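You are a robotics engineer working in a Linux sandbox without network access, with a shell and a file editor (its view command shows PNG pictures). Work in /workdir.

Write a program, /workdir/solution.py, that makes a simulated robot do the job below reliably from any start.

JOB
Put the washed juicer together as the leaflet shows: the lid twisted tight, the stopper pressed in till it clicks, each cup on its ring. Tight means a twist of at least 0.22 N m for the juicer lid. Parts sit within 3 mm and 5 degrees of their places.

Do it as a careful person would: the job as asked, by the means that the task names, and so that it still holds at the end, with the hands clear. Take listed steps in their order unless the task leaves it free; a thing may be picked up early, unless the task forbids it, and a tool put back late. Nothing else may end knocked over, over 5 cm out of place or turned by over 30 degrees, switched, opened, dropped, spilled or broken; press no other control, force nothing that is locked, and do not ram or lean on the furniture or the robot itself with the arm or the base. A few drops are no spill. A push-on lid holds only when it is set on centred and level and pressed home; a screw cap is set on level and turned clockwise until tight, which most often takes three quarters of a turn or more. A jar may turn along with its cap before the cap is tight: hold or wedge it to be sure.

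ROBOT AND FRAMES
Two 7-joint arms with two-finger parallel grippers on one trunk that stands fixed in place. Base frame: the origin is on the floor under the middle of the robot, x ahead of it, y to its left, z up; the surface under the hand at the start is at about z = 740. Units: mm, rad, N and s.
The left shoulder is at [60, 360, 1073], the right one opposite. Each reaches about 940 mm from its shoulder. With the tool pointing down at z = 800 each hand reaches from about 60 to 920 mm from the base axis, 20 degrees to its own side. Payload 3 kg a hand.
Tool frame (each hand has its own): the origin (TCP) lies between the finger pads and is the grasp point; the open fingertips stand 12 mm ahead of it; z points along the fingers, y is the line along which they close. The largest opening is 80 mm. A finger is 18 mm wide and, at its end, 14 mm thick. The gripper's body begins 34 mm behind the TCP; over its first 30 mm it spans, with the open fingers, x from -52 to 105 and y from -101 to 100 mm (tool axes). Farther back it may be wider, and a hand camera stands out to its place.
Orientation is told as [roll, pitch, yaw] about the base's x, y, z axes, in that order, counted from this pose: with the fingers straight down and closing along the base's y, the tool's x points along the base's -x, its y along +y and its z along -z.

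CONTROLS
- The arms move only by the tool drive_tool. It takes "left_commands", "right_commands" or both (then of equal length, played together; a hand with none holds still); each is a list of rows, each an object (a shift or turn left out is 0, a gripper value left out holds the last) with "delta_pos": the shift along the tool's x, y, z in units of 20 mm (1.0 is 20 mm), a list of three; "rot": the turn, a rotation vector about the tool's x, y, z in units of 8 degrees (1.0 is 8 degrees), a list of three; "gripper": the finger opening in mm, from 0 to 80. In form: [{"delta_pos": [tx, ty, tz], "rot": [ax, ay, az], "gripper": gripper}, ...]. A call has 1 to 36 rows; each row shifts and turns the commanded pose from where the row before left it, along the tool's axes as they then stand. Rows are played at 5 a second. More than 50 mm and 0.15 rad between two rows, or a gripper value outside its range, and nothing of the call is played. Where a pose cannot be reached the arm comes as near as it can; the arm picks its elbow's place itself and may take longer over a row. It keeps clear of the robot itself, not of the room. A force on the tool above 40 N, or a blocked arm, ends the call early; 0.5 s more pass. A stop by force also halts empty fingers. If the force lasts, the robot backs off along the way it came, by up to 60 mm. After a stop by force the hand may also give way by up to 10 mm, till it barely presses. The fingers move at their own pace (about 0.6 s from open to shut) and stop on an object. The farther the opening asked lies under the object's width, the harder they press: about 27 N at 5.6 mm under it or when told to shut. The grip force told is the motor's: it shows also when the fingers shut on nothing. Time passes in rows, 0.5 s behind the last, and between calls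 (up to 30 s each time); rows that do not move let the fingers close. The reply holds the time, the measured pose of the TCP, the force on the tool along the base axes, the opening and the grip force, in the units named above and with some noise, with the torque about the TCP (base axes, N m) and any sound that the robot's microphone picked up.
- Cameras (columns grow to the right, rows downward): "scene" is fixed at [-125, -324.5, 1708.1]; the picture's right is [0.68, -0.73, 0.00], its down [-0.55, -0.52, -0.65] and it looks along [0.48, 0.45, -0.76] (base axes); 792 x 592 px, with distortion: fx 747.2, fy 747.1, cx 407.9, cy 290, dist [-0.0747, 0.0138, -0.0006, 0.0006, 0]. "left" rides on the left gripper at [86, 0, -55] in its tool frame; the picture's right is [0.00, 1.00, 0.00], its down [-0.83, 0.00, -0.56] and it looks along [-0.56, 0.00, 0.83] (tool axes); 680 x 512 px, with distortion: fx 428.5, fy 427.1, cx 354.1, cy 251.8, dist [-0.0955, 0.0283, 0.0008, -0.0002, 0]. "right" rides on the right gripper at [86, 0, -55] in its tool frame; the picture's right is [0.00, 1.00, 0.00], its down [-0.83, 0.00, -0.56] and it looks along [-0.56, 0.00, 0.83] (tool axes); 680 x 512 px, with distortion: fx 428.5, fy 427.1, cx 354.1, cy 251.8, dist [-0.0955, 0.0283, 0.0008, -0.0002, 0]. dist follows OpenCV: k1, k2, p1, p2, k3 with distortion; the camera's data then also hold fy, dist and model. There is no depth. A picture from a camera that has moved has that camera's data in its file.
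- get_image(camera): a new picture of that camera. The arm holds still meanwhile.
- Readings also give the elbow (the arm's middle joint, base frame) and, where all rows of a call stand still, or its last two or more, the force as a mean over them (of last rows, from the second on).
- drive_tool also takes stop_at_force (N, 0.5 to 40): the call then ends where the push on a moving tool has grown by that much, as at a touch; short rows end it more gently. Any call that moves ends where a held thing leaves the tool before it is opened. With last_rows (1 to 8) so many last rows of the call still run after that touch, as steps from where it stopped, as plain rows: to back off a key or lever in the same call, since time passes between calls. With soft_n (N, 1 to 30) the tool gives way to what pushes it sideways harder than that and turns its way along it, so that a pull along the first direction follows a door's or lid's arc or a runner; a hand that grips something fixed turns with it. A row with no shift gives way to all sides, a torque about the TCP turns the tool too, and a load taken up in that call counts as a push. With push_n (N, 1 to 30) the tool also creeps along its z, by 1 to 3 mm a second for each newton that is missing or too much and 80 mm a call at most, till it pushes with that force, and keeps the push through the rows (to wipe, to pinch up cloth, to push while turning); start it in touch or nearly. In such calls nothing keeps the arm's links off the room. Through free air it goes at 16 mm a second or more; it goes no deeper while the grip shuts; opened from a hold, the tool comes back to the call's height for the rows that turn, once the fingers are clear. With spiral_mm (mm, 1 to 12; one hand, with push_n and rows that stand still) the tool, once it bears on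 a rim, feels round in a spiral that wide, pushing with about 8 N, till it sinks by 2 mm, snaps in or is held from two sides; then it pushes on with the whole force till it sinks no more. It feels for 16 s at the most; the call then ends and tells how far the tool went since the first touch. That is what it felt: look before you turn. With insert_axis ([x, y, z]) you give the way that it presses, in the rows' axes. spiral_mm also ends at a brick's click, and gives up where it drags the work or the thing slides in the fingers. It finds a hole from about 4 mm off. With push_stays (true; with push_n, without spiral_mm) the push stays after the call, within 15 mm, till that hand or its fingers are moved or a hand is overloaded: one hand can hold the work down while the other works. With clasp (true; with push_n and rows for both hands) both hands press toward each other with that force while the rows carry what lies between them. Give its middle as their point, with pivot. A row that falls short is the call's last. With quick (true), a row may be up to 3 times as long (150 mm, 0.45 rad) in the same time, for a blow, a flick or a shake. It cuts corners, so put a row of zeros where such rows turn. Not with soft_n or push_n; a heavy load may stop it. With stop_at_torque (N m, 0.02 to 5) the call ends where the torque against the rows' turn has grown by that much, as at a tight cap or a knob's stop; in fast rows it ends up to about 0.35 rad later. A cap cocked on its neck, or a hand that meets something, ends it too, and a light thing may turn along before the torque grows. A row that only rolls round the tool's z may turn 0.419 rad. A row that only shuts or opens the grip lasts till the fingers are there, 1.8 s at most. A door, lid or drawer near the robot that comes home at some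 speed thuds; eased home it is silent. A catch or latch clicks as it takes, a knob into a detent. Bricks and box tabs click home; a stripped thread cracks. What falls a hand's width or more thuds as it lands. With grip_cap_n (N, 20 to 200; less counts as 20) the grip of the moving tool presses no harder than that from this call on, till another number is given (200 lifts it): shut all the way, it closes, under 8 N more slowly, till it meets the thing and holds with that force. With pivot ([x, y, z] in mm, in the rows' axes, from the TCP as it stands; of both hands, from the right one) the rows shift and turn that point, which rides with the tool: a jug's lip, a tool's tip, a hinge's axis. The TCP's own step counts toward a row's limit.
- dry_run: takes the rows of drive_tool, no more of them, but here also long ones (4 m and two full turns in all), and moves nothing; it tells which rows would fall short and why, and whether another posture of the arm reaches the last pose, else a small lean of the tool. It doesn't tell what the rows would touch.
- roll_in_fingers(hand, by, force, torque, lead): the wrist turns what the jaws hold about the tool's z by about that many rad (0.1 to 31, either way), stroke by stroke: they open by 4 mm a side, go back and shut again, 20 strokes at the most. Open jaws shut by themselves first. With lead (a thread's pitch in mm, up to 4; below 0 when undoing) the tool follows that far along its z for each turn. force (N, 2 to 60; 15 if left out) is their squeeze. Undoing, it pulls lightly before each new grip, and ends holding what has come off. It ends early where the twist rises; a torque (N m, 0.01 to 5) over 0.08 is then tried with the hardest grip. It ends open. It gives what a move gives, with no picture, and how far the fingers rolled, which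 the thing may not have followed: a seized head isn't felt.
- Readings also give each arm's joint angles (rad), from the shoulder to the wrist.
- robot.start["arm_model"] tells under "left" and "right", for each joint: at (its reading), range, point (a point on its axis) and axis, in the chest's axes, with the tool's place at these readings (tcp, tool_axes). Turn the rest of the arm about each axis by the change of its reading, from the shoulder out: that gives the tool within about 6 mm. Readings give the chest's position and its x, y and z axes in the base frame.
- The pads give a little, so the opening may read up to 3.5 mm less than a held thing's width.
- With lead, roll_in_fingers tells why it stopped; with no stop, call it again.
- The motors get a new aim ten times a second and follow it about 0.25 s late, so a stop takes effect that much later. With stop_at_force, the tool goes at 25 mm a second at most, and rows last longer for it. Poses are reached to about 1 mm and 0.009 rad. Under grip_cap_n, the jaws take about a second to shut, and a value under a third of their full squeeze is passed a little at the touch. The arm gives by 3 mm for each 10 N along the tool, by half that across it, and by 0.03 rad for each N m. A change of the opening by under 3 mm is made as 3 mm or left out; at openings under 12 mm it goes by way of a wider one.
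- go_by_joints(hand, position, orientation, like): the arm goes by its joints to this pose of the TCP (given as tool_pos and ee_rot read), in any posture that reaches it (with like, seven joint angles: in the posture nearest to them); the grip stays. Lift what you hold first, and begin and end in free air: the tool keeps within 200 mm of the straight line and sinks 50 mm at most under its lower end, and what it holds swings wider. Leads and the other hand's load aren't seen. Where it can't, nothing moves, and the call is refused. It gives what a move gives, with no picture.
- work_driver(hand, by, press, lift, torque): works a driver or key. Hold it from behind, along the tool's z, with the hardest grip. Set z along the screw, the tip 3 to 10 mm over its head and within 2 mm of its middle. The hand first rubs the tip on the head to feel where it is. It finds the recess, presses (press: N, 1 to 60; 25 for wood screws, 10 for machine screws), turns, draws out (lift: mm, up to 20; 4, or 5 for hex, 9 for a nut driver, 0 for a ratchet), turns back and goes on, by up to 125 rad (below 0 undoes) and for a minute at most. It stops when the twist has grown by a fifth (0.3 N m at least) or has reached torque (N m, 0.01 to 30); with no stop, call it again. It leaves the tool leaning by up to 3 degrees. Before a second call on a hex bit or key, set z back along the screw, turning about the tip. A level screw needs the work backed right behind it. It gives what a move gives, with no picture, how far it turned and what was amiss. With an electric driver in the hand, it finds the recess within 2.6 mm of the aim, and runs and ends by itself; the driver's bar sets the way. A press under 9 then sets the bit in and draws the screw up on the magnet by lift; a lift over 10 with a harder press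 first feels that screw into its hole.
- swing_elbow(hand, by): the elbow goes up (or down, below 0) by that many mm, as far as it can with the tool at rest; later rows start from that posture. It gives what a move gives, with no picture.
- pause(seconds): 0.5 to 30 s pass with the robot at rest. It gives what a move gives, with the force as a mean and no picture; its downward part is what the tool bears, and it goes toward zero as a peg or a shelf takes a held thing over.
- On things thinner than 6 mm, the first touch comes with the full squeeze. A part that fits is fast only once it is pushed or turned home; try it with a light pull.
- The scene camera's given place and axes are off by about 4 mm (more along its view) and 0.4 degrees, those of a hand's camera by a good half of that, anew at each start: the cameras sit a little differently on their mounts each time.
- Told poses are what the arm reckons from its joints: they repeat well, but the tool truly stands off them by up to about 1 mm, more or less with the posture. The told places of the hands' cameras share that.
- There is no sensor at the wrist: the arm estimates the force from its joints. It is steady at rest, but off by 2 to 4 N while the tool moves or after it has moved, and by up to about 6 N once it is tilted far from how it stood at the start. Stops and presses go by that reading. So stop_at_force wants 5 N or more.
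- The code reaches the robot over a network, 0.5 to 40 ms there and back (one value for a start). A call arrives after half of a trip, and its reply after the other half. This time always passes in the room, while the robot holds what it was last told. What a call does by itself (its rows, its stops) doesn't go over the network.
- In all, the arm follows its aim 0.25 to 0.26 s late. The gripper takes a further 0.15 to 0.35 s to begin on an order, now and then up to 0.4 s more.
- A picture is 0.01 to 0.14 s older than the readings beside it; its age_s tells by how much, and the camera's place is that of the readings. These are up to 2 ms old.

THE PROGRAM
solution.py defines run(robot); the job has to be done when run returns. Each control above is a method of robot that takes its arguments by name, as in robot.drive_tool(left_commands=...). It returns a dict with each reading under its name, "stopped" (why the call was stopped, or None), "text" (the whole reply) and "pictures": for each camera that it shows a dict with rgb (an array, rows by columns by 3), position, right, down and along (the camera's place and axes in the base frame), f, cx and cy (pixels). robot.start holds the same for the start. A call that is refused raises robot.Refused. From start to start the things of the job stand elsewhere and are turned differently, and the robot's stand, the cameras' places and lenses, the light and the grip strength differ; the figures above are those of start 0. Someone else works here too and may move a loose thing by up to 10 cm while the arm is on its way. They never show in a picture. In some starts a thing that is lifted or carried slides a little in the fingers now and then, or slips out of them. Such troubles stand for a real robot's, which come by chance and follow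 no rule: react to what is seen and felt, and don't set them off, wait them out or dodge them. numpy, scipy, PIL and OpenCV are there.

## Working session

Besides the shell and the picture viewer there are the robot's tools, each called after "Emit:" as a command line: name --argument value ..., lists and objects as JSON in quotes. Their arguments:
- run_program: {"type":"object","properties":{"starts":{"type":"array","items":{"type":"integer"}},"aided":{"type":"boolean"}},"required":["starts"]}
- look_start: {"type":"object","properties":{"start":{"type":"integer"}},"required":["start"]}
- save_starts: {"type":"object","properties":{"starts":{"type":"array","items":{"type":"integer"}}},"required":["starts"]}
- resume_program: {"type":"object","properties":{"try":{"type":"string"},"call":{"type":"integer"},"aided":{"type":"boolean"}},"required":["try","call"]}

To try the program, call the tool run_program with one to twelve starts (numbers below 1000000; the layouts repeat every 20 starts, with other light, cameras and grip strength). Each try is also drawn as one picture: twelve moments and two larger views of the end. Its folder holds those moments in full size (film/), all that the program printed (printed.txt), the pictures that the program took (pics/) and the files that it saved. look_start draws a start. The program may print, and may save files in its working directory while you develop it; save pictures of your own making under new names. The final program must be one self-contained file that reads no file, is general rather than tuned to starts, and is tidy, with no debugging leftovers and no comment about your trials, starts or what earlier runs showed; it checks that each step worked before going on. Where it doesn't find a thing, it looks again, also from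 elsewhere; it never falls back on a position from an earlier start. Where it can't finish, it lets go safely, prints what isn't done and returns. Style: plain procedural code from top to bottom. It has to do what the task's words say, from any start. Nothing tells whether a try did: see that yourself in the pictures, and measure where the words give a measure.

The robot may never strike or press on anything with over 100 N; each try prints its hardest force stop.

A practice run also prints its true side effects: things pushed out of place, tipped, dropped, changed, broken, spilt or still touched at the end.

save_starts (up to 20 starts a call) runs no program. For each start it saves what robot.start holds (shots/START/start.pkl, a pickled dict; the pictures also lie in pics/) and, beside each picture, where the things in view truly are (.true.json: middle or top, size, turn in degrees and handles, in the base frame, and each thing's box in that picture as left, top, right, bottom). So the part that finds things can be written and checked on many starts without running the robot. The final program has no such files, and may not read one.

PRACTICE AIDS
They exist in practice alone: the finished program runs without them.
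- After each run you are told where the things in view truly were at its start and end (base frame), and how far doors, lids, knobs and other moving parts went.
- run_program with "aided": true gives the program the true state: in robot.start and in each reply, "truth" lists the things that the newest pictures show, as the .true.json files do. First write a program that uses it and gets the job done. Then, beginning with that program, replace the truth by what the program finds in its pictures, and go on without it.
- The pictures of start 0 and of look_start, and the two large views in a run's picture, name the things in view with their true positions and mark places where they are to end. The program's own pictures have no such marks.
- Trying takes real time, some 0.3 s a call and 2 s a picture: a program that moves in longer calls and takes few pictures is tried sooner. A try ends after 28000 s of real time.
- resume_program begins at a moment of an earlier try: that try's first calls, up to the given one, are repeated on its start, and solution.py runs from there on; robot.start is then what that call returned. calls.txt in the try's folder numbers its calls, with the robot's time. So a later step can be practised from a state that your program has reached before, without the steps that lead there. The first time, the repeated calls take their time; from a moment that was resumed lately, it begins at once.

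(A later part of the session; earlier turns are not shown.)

```bash
cd /workdir && cat src/f_*.py src/g_*.py
```

```text
# ---------------------------------------------------------------- choosing hands and grips

def grip(*waists, pitch=0, play=13.0, shut=0.0):
    """How a part is held. A waist is (z, width, back, out): the fingers shut at the height z, where the
    part is so wide, on its axis or on a wall that is so far out, and the TCP stays back from that spot.
    The first waist and the pitch serve to seat the part, the others to pick it up when it has fallen;
    one that is as wide as the part is high stands for a hold by its two ends. The fingers are told to
    shut to the opening given, and let go by opening by the play."""
    return dict(waists=waists, pitch=pitch, play=play, shut=shut)


GRIPS = {
    'bowl': grip((40, 3, 0, 48.25)),
    'seal': grip((8, 33.5, 10, 0), play=5.5, shut=32.5),
    'cage': grip((51.5, 4, 9, 43.4), (3.5, 4, 9, 43.4)),
    'strainer': grip((59.5, 3, 9, 37.8), (3, 49, 8, 0)),
    'auger': grip((66, 22, 6, 0), (68, 22, 7, 0), (39, 55, 0, 0)),
    'lid': grip((81, 49, 0, 0), play=18.0),
    'gate': grip((26.3, 27, 9, 0), (21, 27, 5, 0), (21, 10, 7, 0), (10, 27, 5, 0), (16, 32, 5, 0), pitch=-15),
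    'stopper': grip((16.8, 22, 8.5, 0), (18.5, 22, 8.5, 0), (2.5, 11.6, 9, 0), pitch=-15, play=16.0),
    'hopper': grip((41.5, 3, 9, 42.9), (6, 58, 8, 0)),
    'pusher': grip((76, 28, 6, 0), (24, 38, 0, 0)),
    'pulp cup': grip((63, 59, 0, 0), (15, 55, 0, 0), pitch=55, play=17.0),
    'juice cup': grip((63, 59, 0, 0), (15, 55, 0, 0), pitch=55, play=17.0),
}
WIDER = 21.0
NOT_STANDING = 700.0
ROOMY, TIGHT = 'roomy', 'tight'
GRAZE = -2.5

# In the order of the leaflet: the part on which it sits, its x and z there, the height over its seat
# at which it is clear of everything, and the one at which it is about to enter a narrow fit.
SEATS = {
    'bowl': ('motor', 0, 95, 60, 14),
    'seal': ('motor', 0, 95.3, 65, 36),
    'cage': ('bowl', 0, 4, 75, 52),
    'strainer': ('bowl', 0, 4, 85, 22),
    'auger': ('motor', 0, 108, 85, 30),
    'lid': ('bowl', 0, 40, 75, 17),
    'gate': ('bowl', 82.2, 13, 50, 22),
    'stopper': ('bowl', -88.5, 18, 45, 17),
    'hopper': ('lid', 0, 83, 45, 17),
    'pusher': ('lid', 0, 52.5, 100, 50),
    'pulp cup': ('motor', 100, 6.3, 30, 4),
    'juice cup': ('motor', -100, 6.3, 30, 4),
}


def seat(name):
    base, x, z = SEATS[name][:3]
    return (where[base] if base in state['built'] else seat(base)) @ frame([x, 0, z])


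def foot_of(name, place):
    return carry(place, SHAPES[name]['skin'])[:, 2].min()


def raised(name, place):
    """Whether a part at a place is on the juicer."""
    return foot_of(name, place) > TABLE + (4 if 'cup' in name else 9)


def scene_at(name):
    """The other things as they will stand when it is the turn of this part."""
    earlier = set(list(SEATS)[:list(SEATS).index(name)]) - set(state['built'])
    return [(other, seat(other) if other in earlier else place) for other, place in scene(name)]


def way_for(purpose, name, pose):
    """The poses by which a hand comes to 'take' a part, to 'leave' it on the table or to 'seat' it.
    Cups slide in from the side, under the outlets."""
    if purpose == 'take':
        return [moved(pose, -75 * tool_axes(pose)[:, 2]), pose]
    high, low = [moved(pose, lift * UP) for lift in (SEATS[name][3:] if purpose == 'seat' else (45, 12))]
    if purpose == 'seat' and 'cup' in name:
        return [moved(high, 55 * heading(pose[5])), moved(low, 55 * heading(pose[5])), low, pose]
    return [high, low, pose]


def rate(purpose, hand, name, poses, opening, things, least=1.5):
    """A cost for each pose: for strain, for lack of room, and for reaching across."""
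    ways = np.array([[moved(way[0], 40 * UP), *way] for way in [way_for(purpose, name, pose) for pose in poses]])
    ways = np.concatenate([ways, (ways[:, 1:] + ways[:, :-1]) / 2], 1)
    room, beyond = clearance(hand, ways.reshape(-1, 6), min(opening, 80), things, PARKED[OTHER[hand]])
    room, beyond = room.reshape(*ways.shape[:2], -1).min(1), beyond.reshape(ways.shape[:2]).max(1)
    weights = [0.3, 1] + [0.2 if other == name else 1 for other, _ in things]
    costs = strain(hand, ways).max(1) + np.maximum(16 - room, 0) ** 2 @ weights + 4 * beyond + 0.3 * beyond ** 2
    costs += 4 * wrap(poses[:, 5]) ** 2 + 0.002 * np.maximum(-SIDE[hand] * poses[:, 1], 0) ** 2
    costs += 1500 * ~smooth(hand, np.linspace(ways[:, 1], moved(ways[:, 1], 160 * UP) * [1, 1, 1, 0, 0, 1], 12, axis=1))
    return np.where((room[:, 2:].min(1) > least) & (room[:, :2].min(1) > 0.5), costs, np.inf)


def lowest(tools, opening):
    """How far down the hand reaches from each of its places."""
    parts = hand_balls(opening)
    return (tools[:, 2, :3] @ parts[:, :3].T - parts[:, 3]).min(1) + tools[:, 2, 3]


def holds(name, place, waist, spare):
    """The ways to hold a part by a waist with the hand above it, as rows of (pitch, side, shift, turn), and
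    the tool's places in the part's own frame. Spare holds serve only to move a part on the table; the
    tight ones among them may be off its middle."""
    (z, width, back, out), tilt = waist, tilt_of(place)
    pitches = [GRIPS[name]['pitch']] if not spare else range(-170, 171, 5) if tilt > FALLEN else range(-40, 31, 10)
    turns, endwise = range(0, 360, 180 if name == 'gate' and not spare else 15), width == SHAPES[name]['height']
    ways = np.array(list(product([0] if endwise else pitches, (1, -1) if out or endwise else [0],
                                 (-6, 0, 6) if spare == TIGHT else [0], turns)))
    level = wrap(np.arctan2(place[2, 1], place[2, 0]), 15 * DEG) * (FALLEN < tilt < np.pi - FALLEN)
    angles = ways[:, [1, 0, 3]] * [90 * endwise, 1, 1] * DEG + [0, 0, level]
    axes = Rotation.from_euler('xyz', angles).as_matrix() @ TOOL_DOWN
    tools = np.tile(np.eye(4), (len(ways), 1, 1))
    tools[:, :3, :3] = axes
    tools[:, :3, 3] = z * UP + ways[:, 2:3] * axes[..., 0] + out * ways[:, 1:2] * axes[..., 1] - back * axes[..., 2]
    _, slope, lean = (place @ tools)[:, 2, :3].T
    fitting = (-lean > np.cos(62 * DEG)) & (abs(slope) < np.sin((17 if spare else 25) * DEG))
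    ways, tools, lean = ways[fitting], tools[fitting], lean[fitting]
    if tilt > FALLEN:
        too_low = max(foot_of(name, place), TABLE) + 2 - lowest(place @ tools, width + WIDER)
        tools[:, :3, 3] += (np.maximum(too_low, 0) / lean)[:, None] * tools[:, :3, 2]
    return ways, tools


def spare_costs(ways, tools, width):
    """Costs of spare holds: it is best if the part can be set down standing without the hand meeting the table."""
    room, pitch = lowest(tools, width), abs(ways[:, 0])
    standing = 0.3 * np.maximum(16 - room, 0) ** 2 + 8 * np.maximum(pitch - 55, 0)
    return np.where((room > 1.5) & (pitch <= 80), standing, NOT_STANDING + 6 * pitch)


def pad_costs(name, tools, width):
    """Costs of holds on a fallen part: the pads must shut on the waist alone, and each cover enough of it."""
    parts = hand_balls(width + 2)
    pad = np.array(list(product(range(-8, 9, 2), [max(width / 2 - 1.5, 0)], range(-9, 12, 2))))
    pads = np.array([pad, pad * [1, -1, 1]])
    covered = (gap(name, np.array([carry(tool, pads) for tool in tools])) < 0).sum(2).min(1)
    free = (gap(name, np.array([carry(tool, parts[:, :3]) for tool in tools])) - parts[:, 3]).min(1) > -1.5
    return np.where(free & (covered > 5), 600 / (covered + 1), np.inf)


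def options(purpose, name, place, things, spare=None, limit=np.inf):
    """The cost and the best pose for each way to hold a part at a place, by (hand, waist, pitch, side,
    shift, turn). Holds that cost more than the limit in themselves are left out."""
    period, x, fallen, found = SHAPES[name]['period'], SEATS[name][1], tilt_of(place) > FALLEN, {}
    for waist in GRIPS[name]['waists'][:None if spare and fallen else 1]:
        ways, tools = holds(name, place, waist, spare)
        own = 200 * wrap(ways[:, 3] * DEG, np.pi / 2) ** 2 * (name == 'gate') + 5 * abs(ways[:, 2])
        if spare and len(ways):
            own += spare_costs(ways, tools, waist[1]) + (pad_costs(name, tools, waist[1]) if fallen else 0)
        ways, tools, own = ways[own < limit], tools[own < limit], own[own < limit]
        for hand in HANDS if len(ways) else ():
            poses = pose_from(hand, place @ tools)
            opening = waist[1] + (WIDER if purpose == 'take' else GRIPS[name]['play'])
            least = GRAZE if spare == TIGHT else -1 if raised(name, place) else 1.5
            costs = own + rate(purpose, hand, name, poses, opening, things + [(name, place)], least)
            if spare:
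                costs += 100 * poses[:, 4] ** 2 + 1500 * poses[:, 3] ** 2
            if purpose == 'seat':
                best_yaw = yaw_of(place) + ((0 if x * GRIPS[name]['pitch'] > 0 else np.pi) if x else np.pi / 2)
                costs += 60 * wrap(poses[:, 5] - best_yaw, 2 * np.pi if x else np.pi) ** 2
            for (*way, turn), cost, pose in zip(ways.tolist(), costs, poses):
                key = (hand, waist, *way, turn % round(period / DEG) if period else 0)
                cost += 150 * state['failed'].count((name, key))
                if cost < found.get(key, (np.inf,))[0]:
                    found[key] = (cost, pose)
    return found


def cheapest(takes, seats=None):
    """The cheapest hold to take a part that, if seats are given, also serves to seat it; or None."""
    costs = {key: takes[key][0] + (seats[key][0] if seats else 0) for key in takes if seats is None or key in seats}
    return min(costs, key=costs.get) if costs else None


def spare_take(name, place, things, spare=ROOMY, limit=np.inf):
    """The cost, hold and pose of the easiest way to take a part from among the things."""
    takes = options('take', name, place, things, spare, limit)
    key = cheapest(takes)
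    return (takes[key][0], key, takes[key][1]) if key else (np.inf, None, None)


def free_spots(name):
    """Places on the table, among the places where the things were found, the roomiest first."""
    hull, chosen = state['table'], []
    (x0, y0), (x1, y1) = hull.min(0), hull.max(0)
    spots = np.array([(x, y, TABLE) for x in np.arange(x0, x1, 20) for y in np.arange(y0, y1, 20)
                      if cv2.pointPolygonTest(hull, (float(x), float(y)), False) > 0])
    room = [gap(other, local(place, spots + 3 * UP)) for other, place in scene(name)]
    room += [np.linalg.norm(spots - spot, axis=1) - 20 for spot in state['blocked']]
    room = np.min(room, 0) - SHAPES[name]['radius']
    for k in np.argsort(0.03 * np.linalg.norm(spots[:, :2] - [480, 0], axis=1) - np.minimum(room, 70)):
        if room[k] > 20 and all(np.linalg.norm(spots[k] - spot) > 50 for spot in chosen):
            chosen.append(spots[k])
    return chosen[:40]


def plans_to_leave(hand, stance, rest):
    """Plans to let the load of a hand go in a stance, from which it comes to rest on the table, each as
    (cost, place, pose). From there it has to be able to go on: to its seat, or to be stood up."""
    name, inside = held[hand]
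    standing, plans = tilt_of(rest) < FALLEN, []
    later = scene_at(name) if standing else scene()
    seats = options('seat', name, seat(name), later) if standing else None
    for spot in free_spots(name):
        turned = np.array([upright(spot, yaw) for yaw in np.arange(0, 360, 15) * DEG])
        poses = pose_from(hand, turned @ stance @ np.linalg.inv(inside))
        costs = rate('leave', hand, name, poses, reading(hand, 'grip_width') + GRIPS[name]['play'], scene(), 0.5)
        for k in np.argsort(costs)[:np.isfinite(costs).sum():24 if standing and not SHAPES[name]['period'] else 3]:
            if standing:
                takes = options('take', name, turned[k], later)
                key = cheapest(takes, seats)
                then = takes[key][0] + seats[key][0] if key else np.inf
            else:
                then = min(spare_take(name, turned[k] @ rest, later, limit=NOT_STANDING)[0], 2 * NOT_STANDING)
            plans += [(costs[k] + then, turned[k] @ stance, poses[k])] if then < np.inf else []
        if sum(plan[0] < NOT_STANDING for plan in plans) > 9 or len(plans) > 100:
            break
    return plans


def plan_to_leave(hand):
    """A place on the table for the load of a hand, and the pose to leave it there: standing if that can
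    be done, else as it was found, or lying, or tipped so far that it will come to lie."""
    name, inside = held[hand]
    pitch, endwise = np.arctan2(inside[0, 2], -inside[2, 2]), abs(inside[1, 2]) > 0.7
    plans = plans_to_leave(hand, np.eye(4), np.eye(4)) if abs(pitch) < 83 * DEG and not endwise else []
    if not plans:
        stances = [(state['found'], state['found'])]
        for tilt in () if endwise else {max(map(abs, rest)) for rest in SHAPES[name]['rests']} - {180}:
            ideal = pitch - np.sign(pitch) * tilt * DEG
            leans = {np.clip(ideal, low * DEG, high * DEG) for low, high in ((-15, 35), (-25, 50), (-45, 65))}
            stances += [[tool_axes([0, 0, 0, 0, angle, 0]) @ inside[:3, :3] for angle in (lean, ideal)]
                        for lean in leans if abs(lean - ideal) < 40 * DEG]
        plans = [plan for turns in stances for plan in plans_to_leave(hand, *[laid_down(name, turn) for turn in turns])]
    if not plans:
        raise Trouble('no room on the table for the ' + name)
    return min(plans, key=lambda plan: plan[0])[1:]


def plan_to_shove(name):
    """The hand, and the poses at the two ends of a push that brings a part out into the open; or None."""
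    skin, foot, plans = carry(where[name], SHAPES[name]['skin']), max(foot_of(name, where[name]), TABLE), []
    middle, others = carry(where[name], SHAPES[name]['middle']), scene(name)
    turns = np.array(list(product([0], [0], [0], range(-26, 27, 13), (-25, 0, 25, 50), range(0, 360, 20)))) * DEG
    tools = np.array([tool_frame(turn) for turn in turns])
    for way in map(heading, np.arange(0, 360, 20) * DEG):
        room = [min(gap(other, local(place, skin + far * way + 2 * UP)).min() for other, place in others)
                for far in range(0, 61, 15)]
        turns[:, :2] = (middle - (((middle - skin) @ way).max() + 19) * way - 12 * tools[:, :3, 2])[:, :2]
        turns[:, 2] = foot + 2 - lowest(tools, 8)
        for hand in HANDS if room[2] > min(room[0], 10) else ():
            first = unwound(hand, turns)
            costs = rate('take', hand, name, first, 8, scene(), GRAZE)
            for stage in (2, 4):
                first, costs, goal = first[costs < np.inf], costs[costs < np.inf], frame(15 * stage * way) @ where[name]
                inside = cv2.pointPolygonTest(state['table'], (middle + 15 * stage * way)[:2].tolist(), True)
                if not len(costs) or min(room[:stage + 1]) < min(room[0], 0) or inside < -20:
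                    break
                last = moved(first, (15 * stage + 6) * way)
                costs = np.maximum(costs, rate('take', hand, name, last, 8, others, GRAZE))
                k = costs.argmin()
                plans += [(costs[k] - 4 * min(room[stage], 60), goal, hand, first[k], last[k])] * int(costs[k] < np.inf)
    plans = sorted(plans, key=lambda plan: plan[0])[:12]
    costs = [plan[0] + min(spare_take(name, plan[1], others)[0], 2 * NOT_STANDING) for plan in plans]
    return plans[np.argmin(costs)][2:] if plans else None


# ---------------------------------------------------------------- looking round

# Where the left hand looks from, as x, y, pitch and yaw in degrees; the right hand mirrors it.
STATIONS = [(560, 330, 0, 70), (640, 340, 0, 0), (640, 340, 22, 0), (450, 340, 28, 0),
            (450, 120, 28, 0), (640, 120, 22, 0), (640, 120, 0, 0), (560, 260, 0, -90)]
LOOK_HEIGHT = 1085
LOW, HIGH = np.array([230, -480]), np.array([1000, 740])
SURE, SEEN = 0.42, 0.25


def look_from(hand, pose):
    park(OTHER[hand])
    set_grip(hand, 80)
    travel(hand, pose)
    return look(hand)


def sweep():
    """Pictures of the whole table."""
    views = []
    for hand in HANDS:
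        poses = np.array([[x, SIDE[hand] * y, LOOK_HEIGHT, 0, pitch * DEG, SIDE[hand] * yaw * DEG]
                          for x, y, pitch, yaw in STATIONS])
        room = clearance(hand, poses, 80, scene(), PARKED[OTHER[hand]])[0].min(1)
        views += [look_from(hand, pose) for pose in poses[room > 20]]
    return views


def views_of(point, heights, number=3):
    """Pictures of a point from several sides, each from the least of the heights over it that is safe."""
    stations = {hand: [] for hand in HANDS}
    for hand in HANDS:
        for yaw in np.arange(-135, 136, 45) * DEG:
            poses = unwound(hand, [[*point + high * UP - ahead * (high + 40) * heading(yaw), 0, pitch * DEG, yaw]
                                   for pitch, ahead in ((-10, 0.6), (0, 0.4), (22, 0.08)) for high in heights])
            room, beyond = clearance(hand, poses, 80, scene(), PARKED[OTHER[hand]])
            costs = strain(hand, poses) + 0.3 * (poses[:, 2] - point[2]) + 10 * yaw ** 2 - 0.05 * SIDE[hand] * point[1]
            costs = np.where((room.min(1) > 25) & (beyond == 0), np.minimum(costs, 900), 999)
            stations[hand].append((costs.min(), yaw, poses[costs.argmin()]))
        stations[hand] = sorted(stations[hand], key=lambda station: station[0])[:number]
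    hand = min(HANDS, key=lambda hand: sum(station[0] for station in stations[hand]))
    in_turn = sorted(stations[hand], key=lambda station: station[1])
    return [look_from(hand, pose) for cost, _, pose in in_turn if cost < 900]


def better(*findings):
    """The best of some findings, each a (quality, place)."""
    return max(findings, key=lambda finding: finding[0])


def best_fit(views, name, place, spreads, pivot=None):
    """Fits a thing within each spread in turn; a later, wider one has to fit clearly better. Gives how well
    the views bear the thing out, and its place. Colour counts less than in a search, as it fades in shadow."""
    results = [fit(views, [(name, place)], surroundings(name), spread, pivot) for spread in spreads]
    qualities = np.array([merit(result, 0.45) for result in results])
    k = np.argmax(qualities - np.linspace(0, 0.11, len(spreads)))
    return qualities[k], results[k]['motion'] @ place


def surroundings(*without):
    """All things but the named ones, with those in the hands."""
    loads = [(name, tool_frame(pose_of(hand)) @ inside) for hand, (name, inside) in held.items() if name not in without]
    return scene(*without) + loads


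def on_seat(name, ideal, views):
    """Looks for a part on its seat, where it may be cocked."""
    turn = 2.0 * bool(SHAPES[name]['period'])
    spreads = [freedom([1.2, 1.2, 0.7], [0.5, 0.5, turn]), freedom([4, 4, 5], [5, 5, 2 * turn])]
    return best_fit(views, name, ideal, spreads, carry(ideal, SHAPES[name]['middle']))


def anyhow(views, name, low, high, spots=()):
    """Looks for a part that stands or lies on the table between two corners."""
    low = np.maximum(low, [state['table'][:, 0].min() - 80, LOW[1]])
    high = np.maximum(high, low + 100)
    spots = [*spots, *odd_spots(views, name, low, high)]
    return better(search(views, name, low, high), search_fallen(views, name, spots))


def right_way_up(views, place):
    """The gate differs from itself upside down only by the taper at its foot, which shows as a double edge."""
    middle = SHAPES['gate']['middle']
    ways = [place, place @ shifted(np.array([0, 0, 0, 0, np.pi, 0]), middle)]
    findings = [best_fit(views, 'gate', way, [leeway('gate', way, 1.5, 2)], carry(way, middle)) for way in ways]
    return max(findings, key=lambda finding: finding[0] - 0.02 * finding[1][2, 2])


def look_closer(name, quality, place):
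    """Looks from close by at a part that seems to have fallen over, or that has been seen only dimly."""
    if quality == 0 or quality > SURE and tilt_of(place) < FALLEN and name != 'gate':
        return quality, place
    where[name] = place
    spot = np.append(carry(place, SHAPES[name]['middle'])[:2], TABLE)
    views = views_of(spot, SHAPES[name]['reach'] + np.array([60, 90, 120, 170, 230]))
    del where[name]
    if views:
        quality, place = better(search(views, name, spot[:2] - 25, spot[:2] + 25), search_fallen(views, name, [spot]))
    return right_way_up(views, place) if views and name == 'gate' and quality > SEEN else (quality, place)


def find(name):
    """Looks for a lost part: on its seat if it was lost there, on the table close by, then all over."""
    near, goal, views, best = state['lost'][name], seat(name), [], (0.0, None)
    if near[2] > TABLE + 4 and np.linalg.norm((near - goal[:3, 3])[:2]) < 80:
        seen = views_of(goal[:3, 3], (130, 180, 230))
        best = better(best, on_seat(name, goal, seen), on_seat(name, frame(12 * UP) @ goal, seen))
    if best[0] < SURE:
        below = np.append(near[:2], TABLE)
        views = views_of(below, (200, 270, 345))
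        best = better(best, look_closer(name, *anyhow(views, name, near[:2] - 170, near[:2] + 170, [below])))
    if best[0] < SURE:
        best = better(best, look_closer(name, *anyhow(views + sweep(), name, LOW, HIGH)))
    if best[0] < SEEN:
        raise Trouble('the %s is not to be seen' % name)
    where[name] = best[1]
    del state['lost'][name]


def lose(name):
    state['lost'][name] = carry(where.pop(name), SHAPES[name]['middle'] * [1, 1, 0])


def note_area():
    """Notes how far the things reach to the left, to the right and to the back: so far there is no wall."""
    skin = np.vstack([carry(place, SHAPES[name]['skin']) for name, place in scene()])
    state['area'] = (max(skin[:, 1].max() + 25, 470), min(skin[:, 1].min() - 25, -470), skin[:, 0].max() + 25)
    state['table'] = cv2.convexHull(np.array([place[:2, 3] for _, place in scene()], np.float32))[:, 0]


def survey():
    """Finds all things, and from them the true places of the cameras and the room there is to work in."""
    views, doubtful = sweep(), []
    for name in list(SHAPES)[:-2]:
        quality, place = search(views, name, LOW, HIGH, 3.0 if name in ('motor', 'leaflet') else 1.5)
        if name == 'motor':
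            if quality < SEEN:
                raise Trouble('the motor is not to be seen')
            ways_round = [place, place @ upright([0, 0, 0], np.pi)]
            results = [fit(views, [(name, place)], [], on_table(name)) for place in ways_round]
            k = np.argmax([merit(result) for result in results])
            where[name] = results[k]['motion'] @ ways_round[k]
            calibrate(views, [name])
        elif quality > SEEN or name in SEATS:
            where[name] = place
        if name in SEATS and quality < SURE:
            doubtful.append(name)
    for _ in range(2):
        calibrate(views, [name for name in where if name != 'leaflet' and name not in doubtful])
    for name in doubtful:
        lose(name)
    note_area()
    for name in doubtful:
        find(name)
    note_area()


def see_load(hand, view):
    """Measures how a part sits in the fingers; if it has slid, till the result stays the same."""
    name = held[hand][0]
    turn, axes = bool(SHAPES[name]['period']), upright([0, 0, 0], pose_of(hand)[5])[:3, :3]
    along = 2.5 if GRIPS[name]['waists'][0][3] and not turn else 1.2
    spreads = [freedom([along, 0.8, 0.8], [0.7, 0.7, 3 * turn], axes),
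               freedom([along, 0.8, 7], [0.7, 1.2, 3 * turn], axes),
               freedom([4, 1.5, 7], [4, 8, 8 * turn], axes)]
    for _ in range(4):
        old = view['tool'] @ held[hand][1]
        quality, place = best_fit([view], name, old, spreads, view['tool'][:3, 3])
        if quality > SEEN:
            held[hand] = (name, np.linalg.inv(view['tool']) @ place)
        if quality > SEEN and np.linalg.norm((place - old)[:3, 3]) < 3.5:
            return


def see_seat(name, view):
    """Measures where the seat of a part is. The bowl and the lid can only be near the axis of the motor."""
    base = SEATS[name][0]
    old = upright([*where['motor'][:2, 3], where[base][2, 3]], yaw_of(where[base]))
    spreads = [freedom([1.2, 1.2, 0.5], [0, 0, {'motor': 0.2, 'bowl': 2.5, 'lid': 0}[base]])]
    quality, place = best_fit([view], base, old, spreads + [on_table(base, 4, 1)] * (base == 'motor'))
    if quality > SEEN:
        where[base] = upright([*place[:2, 3], old[2, 3]], yaw_of(place))
    return seat(name)
```

```bash
cd /workdir && cat src/h_*.py
```

```text
# ---------------------------------------------------------------- taking and putting

# How far, and in which direction from the hand's heading, a part that catches is tried off its seat.
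RETRIES = [(0, 0), (0, 0), (1.2, 180), (1.2, 0), (2.4, 180), (2.4, 0), (1.2, 90), (1.2, 270), (3.6, 180), (3.6, 0),
           (2.2, 70), (2.2, 250)]


def settle(hand, pose):
    """Makes a short move to a pose, and a second one if the arm has stuck short of it."""
    for _ in range(2):
        if np.linalg.norm((pose - pose_of(hand))[:3]) > 0.35 or abs(pose - pose_of(hand))[3:].max() > 0.008:
            move(hand, pose, step=15)
    check_hold(hand)


def centre_on(hand, name, pose, close=False):
    """Looks at a part that is to be taken, and moves the pose for that with it. From close by, the
    fingers may hide too much of it."""
    old = where[name]
    spreads = [leeway(name, old, 2.0, 2.0), leeway(name, old, 5.0, 8.0)]
    quality, place = best_fit([look(hand)], name, old, spreads, carry(old, SHAPES[name]['middle']))
    if close and quality < 0.36 and tilt_of(old) > FALLEN:
        return pose
    if quality < 0.3 or np.linalg.norm(carry(place - old, SHAPES[name]['middle'])) > 10:
        lose(name)
        raise Trouble('the %s is not where it was' % name)
    if tilt_of(old) < 2 * DEG:
        place[2, 3] = old[2, 3]
    where[name] = place
    return pose_from(hand, place @ np.linalg.inv(old) @ tool_frame(pose))


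def reach_for(name, hand, pose, width):
    """Brings the open fingers round a part; gives the pose in which they are to shut."""
    park(OTHER[hand])
    set_grip(hand, min(width + WIDER, 80))
    travel(hand, way_for('take', name, pose)[0])
    pose = centre_on(hand, name, pose)
    move(hand, moved(pose, -45 * tool_axes(pose)[:, 2]), step=15, stop_at_force=10)
    if feel(hand, pose) > 4.5:
        raise Trouble('something is in the way to the ' + name)
    return centre_on(hand, name, pose, close=True)


def take(name, key, pose):
    """Takes a part by a hold, and lifts it clear."""
    (hand, (_, width, _, on_wall)), hold = key[:2], GRIPS[name]
    state['failed'].append((name, key))
    pose = reach_for(name, hand, pose, width)
    settle(hand, pose)
    drive(hand, [{'gripper': width + 6}, {'gripper': hold['shut']}, {}])
    found = reading(hand, 'grip_width')
    as_expected = any(abs(found + 1 - waist[1]) <= max(2.8, 0.09 * waist[1]) for waist in hold['waists'])
    if not (as_expected or on_wall or hold['shut']):
        set_grip(hand, min(width + WIDER, 80))
        lose(name)
        raise Trouble('the %s is not as wide as it should be' % name)
    place = where.pop(name)
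    if name == 'gate' and tilt_of(place) < FALLEN:
        place = place @ upright([0, 0, 0], wrap(pose[5] + (found < 16) * np.pi / 2 - yaw_of(place), np.pi))
    held[hand], state['found'] = (name, np.linalg.inv(tool_frame(pose_of(hand))) @ place), place[:3, :3]
    check_hold(hand)
    state['failed'].pop()
    move(hand, *way_for('seat', name, pose)[-2::-1] if raised(name, place) else [moved(pose, 30 * UP)], step=12)
    check_hold(hand)


def aim(hand, place, pose):
    """The pose, near the given one, in which the hand holds its load upright at a place."""
    name, inside = held[hand]
    yaw, period = yaw_of(tool_frame(pose) @ inside), SHAPES[name]['period']
    yaw += wrap(yaw_of(place) - yaw, period) if period else 0
    return pose_from(hand, upright(place[:3, 3], yaw) @ np.linalg.inv(inside))


def back_off(hand, way):
    """Goes back along a way."""
    offset = (pose_of(hand) - way[-1]) * [1, 1, 0, 1, 1, 1]
    move(hand, *[pose + offset for pose in way[-3::-1]], step=15, stop_at_force=12)


def let_go(hand, way):
    """Opens the fingers and backs off along the way by which the load came."""
    name, inside = held.pop(hand)
    where[name] = tool_frame(pose_of(hand)) @ inside
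    set_grip(hand, min(reading(hand, 'grip_width') + GRIPS[name]['play'], 80))
    back_off(hand, way)


def set_aside(hand, fallen=False):
    """Puts the load of a hand down on the table. One that had fallen over is looked at from all sides."""
    name = held[hand][0]
    place, pose = plan_to_leave(hand)
    standing = tilt_of(place) < FALLEN
    state['blocked'].append(place[:3, 3])
    travel(hand, way_for('leave', name, pose)[0])
    if standing:
        see_load(hand, look(hand))
        pose = aim(hand, place, pose)
    way = way_for('leave', name, pose)
    settle(hand, way[0])
    move(hand, way[1], step=15, stop_at_force=10)
    if feel(hand, moved(pose, -8 * UP), step=2.5) > 14:
        raise Trouble('something is in the way on the table')
    state['blocked'].pop()
    let_go(hand, way)
    if standing and not fallen:
        where[name] = upright([*where[name][:2, 3], TABLE], yaw_of(where[name]))
        centre_on(hand, name, pose)
    else:
        lose(name)
        find(name)


def shove(name, hand, first, last):
    """Pushes a part along the table with the fingertips."""
    park(OTHER[hand])
    set_grip(hand, 8)
    travel(hand, way_for('take', name, first)[0])
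    if feel(hand, first) < 4.5:
        move(hand, last, step=5, stop_at_force=12)
    move(hand, way_for('take', name, pose_of(hand))[0], step=15)
    lose(name)
    find(name)


def move_on_table(name):
    """Moves a part to a better place. If there is no room to take it, moves a part that is in the way,
    or tries a tight hold, or pushes it."""
    _, key, pose = spare_take(name, where[name], scene(name))
    if not key:
        loose = [thing for thing in scene(name, *state['built']) if thing[0] in SEATS]
        for other, place in sorted(loose, key=lambda thing: np.linalg.norm((thing[1] - where[name])[:2, 3]))[:3]:
            if spare_take(name, where[name], scene(name, other))[1] and spare_take(other, place, scene(other))[1]:
                return move_on_table(other)
        _, key, pose = spare_take(name, where[name], scene(name), TIGHT)
    missed = sum(failure[0] == name for failure in state['failed'])
    push = plan_to_shove(name) if not key or missed % 3 == 2 else None
    if push:
        state['failed'].append((name, None))
        return shove(name, *push)
    if not key:
        raise Trouble('no hand can get at the ' + name)
    fallen = tilt_of(where[name]) > FALLEN
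    take(name, key, pose)
    set_aside(key[0], fallen)


def fetch(name):
    """Takes a part so that it can go on its seat, after moving it on the table if it is hard to get at.
    Gives the hand and its pose for the seat."""
    for tries in range(4):
        takes, seats = options('take', name, where[name], scene(name)), options('seat', name, seat(name), scene(name))
        key = cheapest(takes, seats)
        surplus = takes[key][0] - 180 if key else np.inf
        if key and (tries or surplus < 0 or surplus < spare_take(name, where[name], scene(name))[0]):
            take(name, key, takes[key][1])
            return key[0], seats[key][1]
        move_on_table(name)
    raise Trouble('no hand can bring the %s to its seat' % name)


def line_up(hand, name, pose):
    """Sees the load and its seat in one picture; gives the pose that brings them together."""
    view = look(hand)
    see_load(hand, view)
    return aim(hand, see_seat(name, view), pose)


def height_of_load(hand):
    name, inside = held[hand]
    return (tool_frame(pose_of(hand)) @ inside)[2, 3] - seat(name)[2, 3]


def turn_in_auger(hand):
    """Turns the auger under a light push till it drops on to the hexagon of the shaft."""
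    for _ in range(18):
        if height_of_load(hand) < 8:
            return
        drive(hand, [{'rot': [0, 0, 1 / 6]}] * 3, push_n=5)
        check_hold(hand)


def lower(hand, name, way):
    """Lets the load down on to its seat; where it catches, lifts it and tries a little to one side.
    Gives the way by which it went."""
    settle(hand, way[0])
    for step in way[1:-1]:
        if feel(hand, step) > 4.5:
            raise Trouble('something is in the way of the ' + name)
    pose = way[-1]
    for far, angle in RETRIES:
        way = way_for('seat', name, line_up(hand, name, pose))
        aside = far * heading(pose[5] + angle * DEG)
        pose = moved(way[-1], aside)
        settle(hand, moved(way[-2], aside))
        for lift in np.arange(way[-2][2] - pose[2] - 8, 0, -16):
            if feel(hand, moved(pose, lift * UP), step=2.5) > 2:
                break
        else:
            feel(hand, moved(pose, -3 * UP), step=2.5)
        if name == 'auger' and 8 < height_of_load(hand) < 17:
            turn_in_auger(hand)
            feel(hand, np.append(pose[:3] - 3 * UP, pose_of(hand)[3:]), step=2.5)
        if height_of_load(hand) < (6.5 if name == 'lid' or 'cup' in name else 3):
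            return way_for('seat', name, pose)
        move(hand, moved(pose_of(hand), (way[-2] - pose_of(hand))[2] * UP), step=10)
        check_hold(hand)
    raise Trouble('the %s does not go on to its seat' % name)


def twist(hand, last_yaw):
    """Turns the lid that a hand grips clockwise, at most to a yaw; tells whether it is tight then.
    The torque reading is noisy, so it has to stay well over what is asked."""
    torques = []
    for _ in range(80):
        left = pose_of(hand)[5] - last_yaw
        if left < 6 * DEG:
            return False
        if len(torques) > 9 or not torques:
            rows = [{'rot': [0, 0, 0.42]}] * min(int(left / (3.4 * DEG)), 16)
            torques = [0.0] if drive(hand, rows, push_n=5, stop_at_torque=0.4)['stopped'] else []
        else:
            drive(hand, [{'rot': [0, 0, 0.1]}, {}, {}])
            torques.append(reading(hand, 'wrist_torque')[2])
            if torques[-1] > 0.75 or np.mean(torques[-2:]) > 0.6 or sum(torques[-6:]) > 6 * 0.48:
                return True
    return False


def stroke_of(hand):
    """A cost, and the poses at the two ends of the longest turn that a hand can give the lid."""
    z, width = GRIPS['lid']['waists'][0][:2]
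    poses = unwound(hand, [[*where['lid'][:3, 3] + z * UP, 0, 0, yaw] for yaw in np.arange(0, 360, 10) * DEG])
    poses = poses[np.argsort(poses[:, 5])]
    room, beyond = clearance(hand, poses, width + WIDER, scene('lid'), PARKED[OTHER[hand]])
    costs = np.where((room.min(1) > 12) & (beyond == 0), strain(hand, poses), np.inf)
    free = np.nonzero(costs < costs.min() + 5)[0]
    stroke = poses[max(np.split(free, np.nonzero(np.diff(free) > 1)[0] + 1), key=len)]
    if len(stroke) < 3:
        return np.inf, None, None
    return costs.min() + 5 * max(22 - len(stroke), 0), stroke[-1], stroke[0]


def tighten_lid():
    """Screws the lid down, stroke by stroke. The bowl turns along to the side of its notch; once the
    lid is tight, both are turned back to the middle."""
    hand, width = min(HANDS, key=lambda hand: stroke_of(hand)[0]), GRIPS['lid']['waists'][0][1]
    cost, first, last = stroke_of(hand)
    if cost == np.inf:
        raise Trouble('no room to turn the lid')
    pose, tight = reach_for('lid', hand, first, width), False
    for _ in range(8):
        settle(hand, pose)
        set_grip(hand, 0)
        tight = twist(hand, last[5])
        end = pose_of(hand)
        move(hand, end + [0, 0, 0, 0, 0, (4.5 if tight else 1) * DEG], turn=0.03)
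        set_grip(hand, width + WIDER)
        if tight:
            break
        pose[:3] = end[:3]
        move(hand, pose, turn=0.4)
    move(hand, moved(pose_of(hand), 75 * UP), step=15, stop_at_force=12)
    where['lid'][2, 3] = seat('lid')[2, 3]
    if not tight:
        raise Trouble('the lid does not get tight')
    check_seated(hand, 'lid')


def resting(name):
    """Where a part comes to rest on its seat: the lid is higher till it is screwed down."""
    return frame(4 * UP * (name == 'lid' and name not in state['built'])) @ seat(name)


def sits(name):
    """Whether a part is on its seat. The seal only has to be on its shaft, as it is pressed down later."""
    place, ideal, period = where[name], resting(name), SHAPES[name]['period']
    off = np.linalg.norm((place - ideal)[:3, 3] * ([0.6, 0.6, 0.07] if name == 'seal' else 1))
    turn = wrap(yaw_of(place) - yaw_of(ideal), period) if period else 0
    if off > (2.3 if 'cup' in name else 3) or max(tilt_of(place), abs(turn)) > (25 if name == 'seal' else 5) * DEG:
        return False
    where[name] = upright([*place[:2, 3], ideal[2, 3]], yaw_of(place))
    return True


def check_seated(hand, name):
    """Looks at a part that has been let go, and notes where it sits."""
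    view = look(hand)
    see_seat(name, view)
    quality, where[name] = on_seat(name, resting(name), [view])
    if quality < SEEN:
        lose(name)
    if quality < SEEN or not sits(name):
        raise Trouble('the %s does not sit right' % name)


def touch_top(hand, name, pose):
    """Comes down with the fingertips on to a part that is on its seat; gives how high its top is felt."""
    axes = tool_axes(pose)
    edge = 12 * axes[:, 2] - 9 * np.sign(round(axes[2, 0], 1)) * axes[:, 0]
    pose = np.append(where[name][:3, 3] + SHAPES[name]['height'] * UP - edge, pose[3:])
    travel(hand, moved(pose, 25 * UP))
    settle(hand, moved(pose, 12 * UP))
    feel(hand, moved(pose, -4 * UP), step=2.5)
    return (pose_of(hand) - pose)[2]


def press_seal():
    """Pushes the seal down its shaft, which stands between the fingers."""
    where['seal'] = seat('seal')
    seats = options('seat', 'seal', where['seal'], scene('seal'))
    if not seats:
        raise Trouble('no hand can get at the seal')
    key = min(seats, key=lambda key: seats[key][0] + np.linalg.norm((pose_of(key[0]) - seats[key][1])[:3]))
    hand = key[0]
    park(OTHER[hand])
    set_grip(hand, 21)
    touch_top(hand, 'seal', seats[key][1])
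    nudge(hand, -3)
    high = pose_of(hand)[2] - 12 - where['seal'][2, 3] - SHAPES['seal']['height']
    nudge(hand, 60)
    if high > 3:
        raise Trouble('the seal does not go down')


def press_stopper():
    """Presses the stopper till it snaps in, while the other hand holds the far side of the bowl down."""
    presser = 'left' if where['stopper'][1, 3] > where['gate'][1, 3] else 'right'
    holder = OTHER[presser]
    park(holder)
    for hand, name in ((presser, 'stopper'), (holder, 'gate')):
        inward = (where['bowl'] - where[name])[:2, 3]
        pose = unwound(hand, [*where[name][:3, 3], 0, -15 * DEG, np.arctan2(inward[1], inward[0])])
        set_grip(hand, 0)
        if abs(touch_top(hand, name, pose)) > 4:
            raise Trouble('the top of the %s is not felt where it should be' % name)
    nudge(holder, -1)
    depth = 0
    while not state['snapped'] and depth < 16 and reading(presser, 'ft_force')[2] < 34:
        nudge(presser, -1.5)
        depth += 1.5
    nudge(presser, depth + 25)
    nudge(holder, 25)
    if not state['snapped']:
        raise Trouble('the stopper does not click')


def put_on(name):
    state['snapped'] = False
    if not sits(name):
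        hand, pose = fetch(name)
        travel(hand, way_for('seat', name, pose)[0])
        way = way_for('seat', name, line_up(hand, name, pose))
        try:
            way = lower(hand, name, way)
        except Trouble:
            back_off(hand, way)
            raise
        let_go(hand, way)
        check_seated(hand, name)
    state['built'].append(name)


def make_room(name):
    """Moves a part out from where the juicer, as it grows, would shut it in."""
    then = spare_take(name, where[name], scene_at(name))[0]
    if then > 200 and spare_take(name, where[name], scene(name))[0] <= then - 200:
        move_on_table(name)


def empty_hands():
    for hand in HANDS:
        if pose_of(hand)[2] < 1100:
            move(hand, moved(pose_of(hand), 60 * UP), step=15, stop_at_force=12)
            check_hold(hand)
    for hand in list(held):
        set_aside(hand)


def put_down(hand):
    """The last resort for a load that cannot be set aside: lowers it till it touches, and lets it go."""
    top = pose_of(hand)
    feel(hand, np.array([*top[:2], TABLE + 15, *top[3:]]))
    let_go(hand, [top, top, pose_of(hand)])


def recover():
    """Gets the hands up and empty, and finds what has gone missing."""
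    empty_hands()
    for name in list(state['lost']):
        find(name)


def persist(step, *arguments):
    """Does a step, and after a mishap does it again; tells whether it worked."""
    for attempt in range(8):
        try:
            if attempt:
                recover()
            step(*arguments)
            return True
        except (Trouble, state['robot'].Refused) as trouble:
            print('Trouble:', trouble)
    return False


def run(robot):
    for store in (where, held, mount, state):
        store.clear()
    state.update(robot=robot, readings=robot.start, area=(470, -470, 900), built=['motor'], failed=[], blocked=[],
                 lost={}, snapped=False)
    after = {'seal': ('press the seal down', press_seal), 'lid': ('twist the lid tight', tighten_lid),
             'stopper': ('press the stopper in', press_stopper)}
    steps = [('find the parts', survey)] + [('get at the ' + name, make_room, name) for name in SEATS]
    for name in SEATS:
        steps.append(('put the %s on' % name, put_on, name))
        if name in after:
            steps.append(after[name])
    while steps and persist(*steps[0][1:]):
        steps.pop(0)
    state['lost'].clear()
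    if held and not persist(empty_hands):
        for hand in list(held):
            persist(put_down, hand)
    for hand in HANDS:
        persist(park, hand)
    print('Not done: ' + ', '.join(step[0] for step in steps) if steps else 'The juicer is put together.')
```

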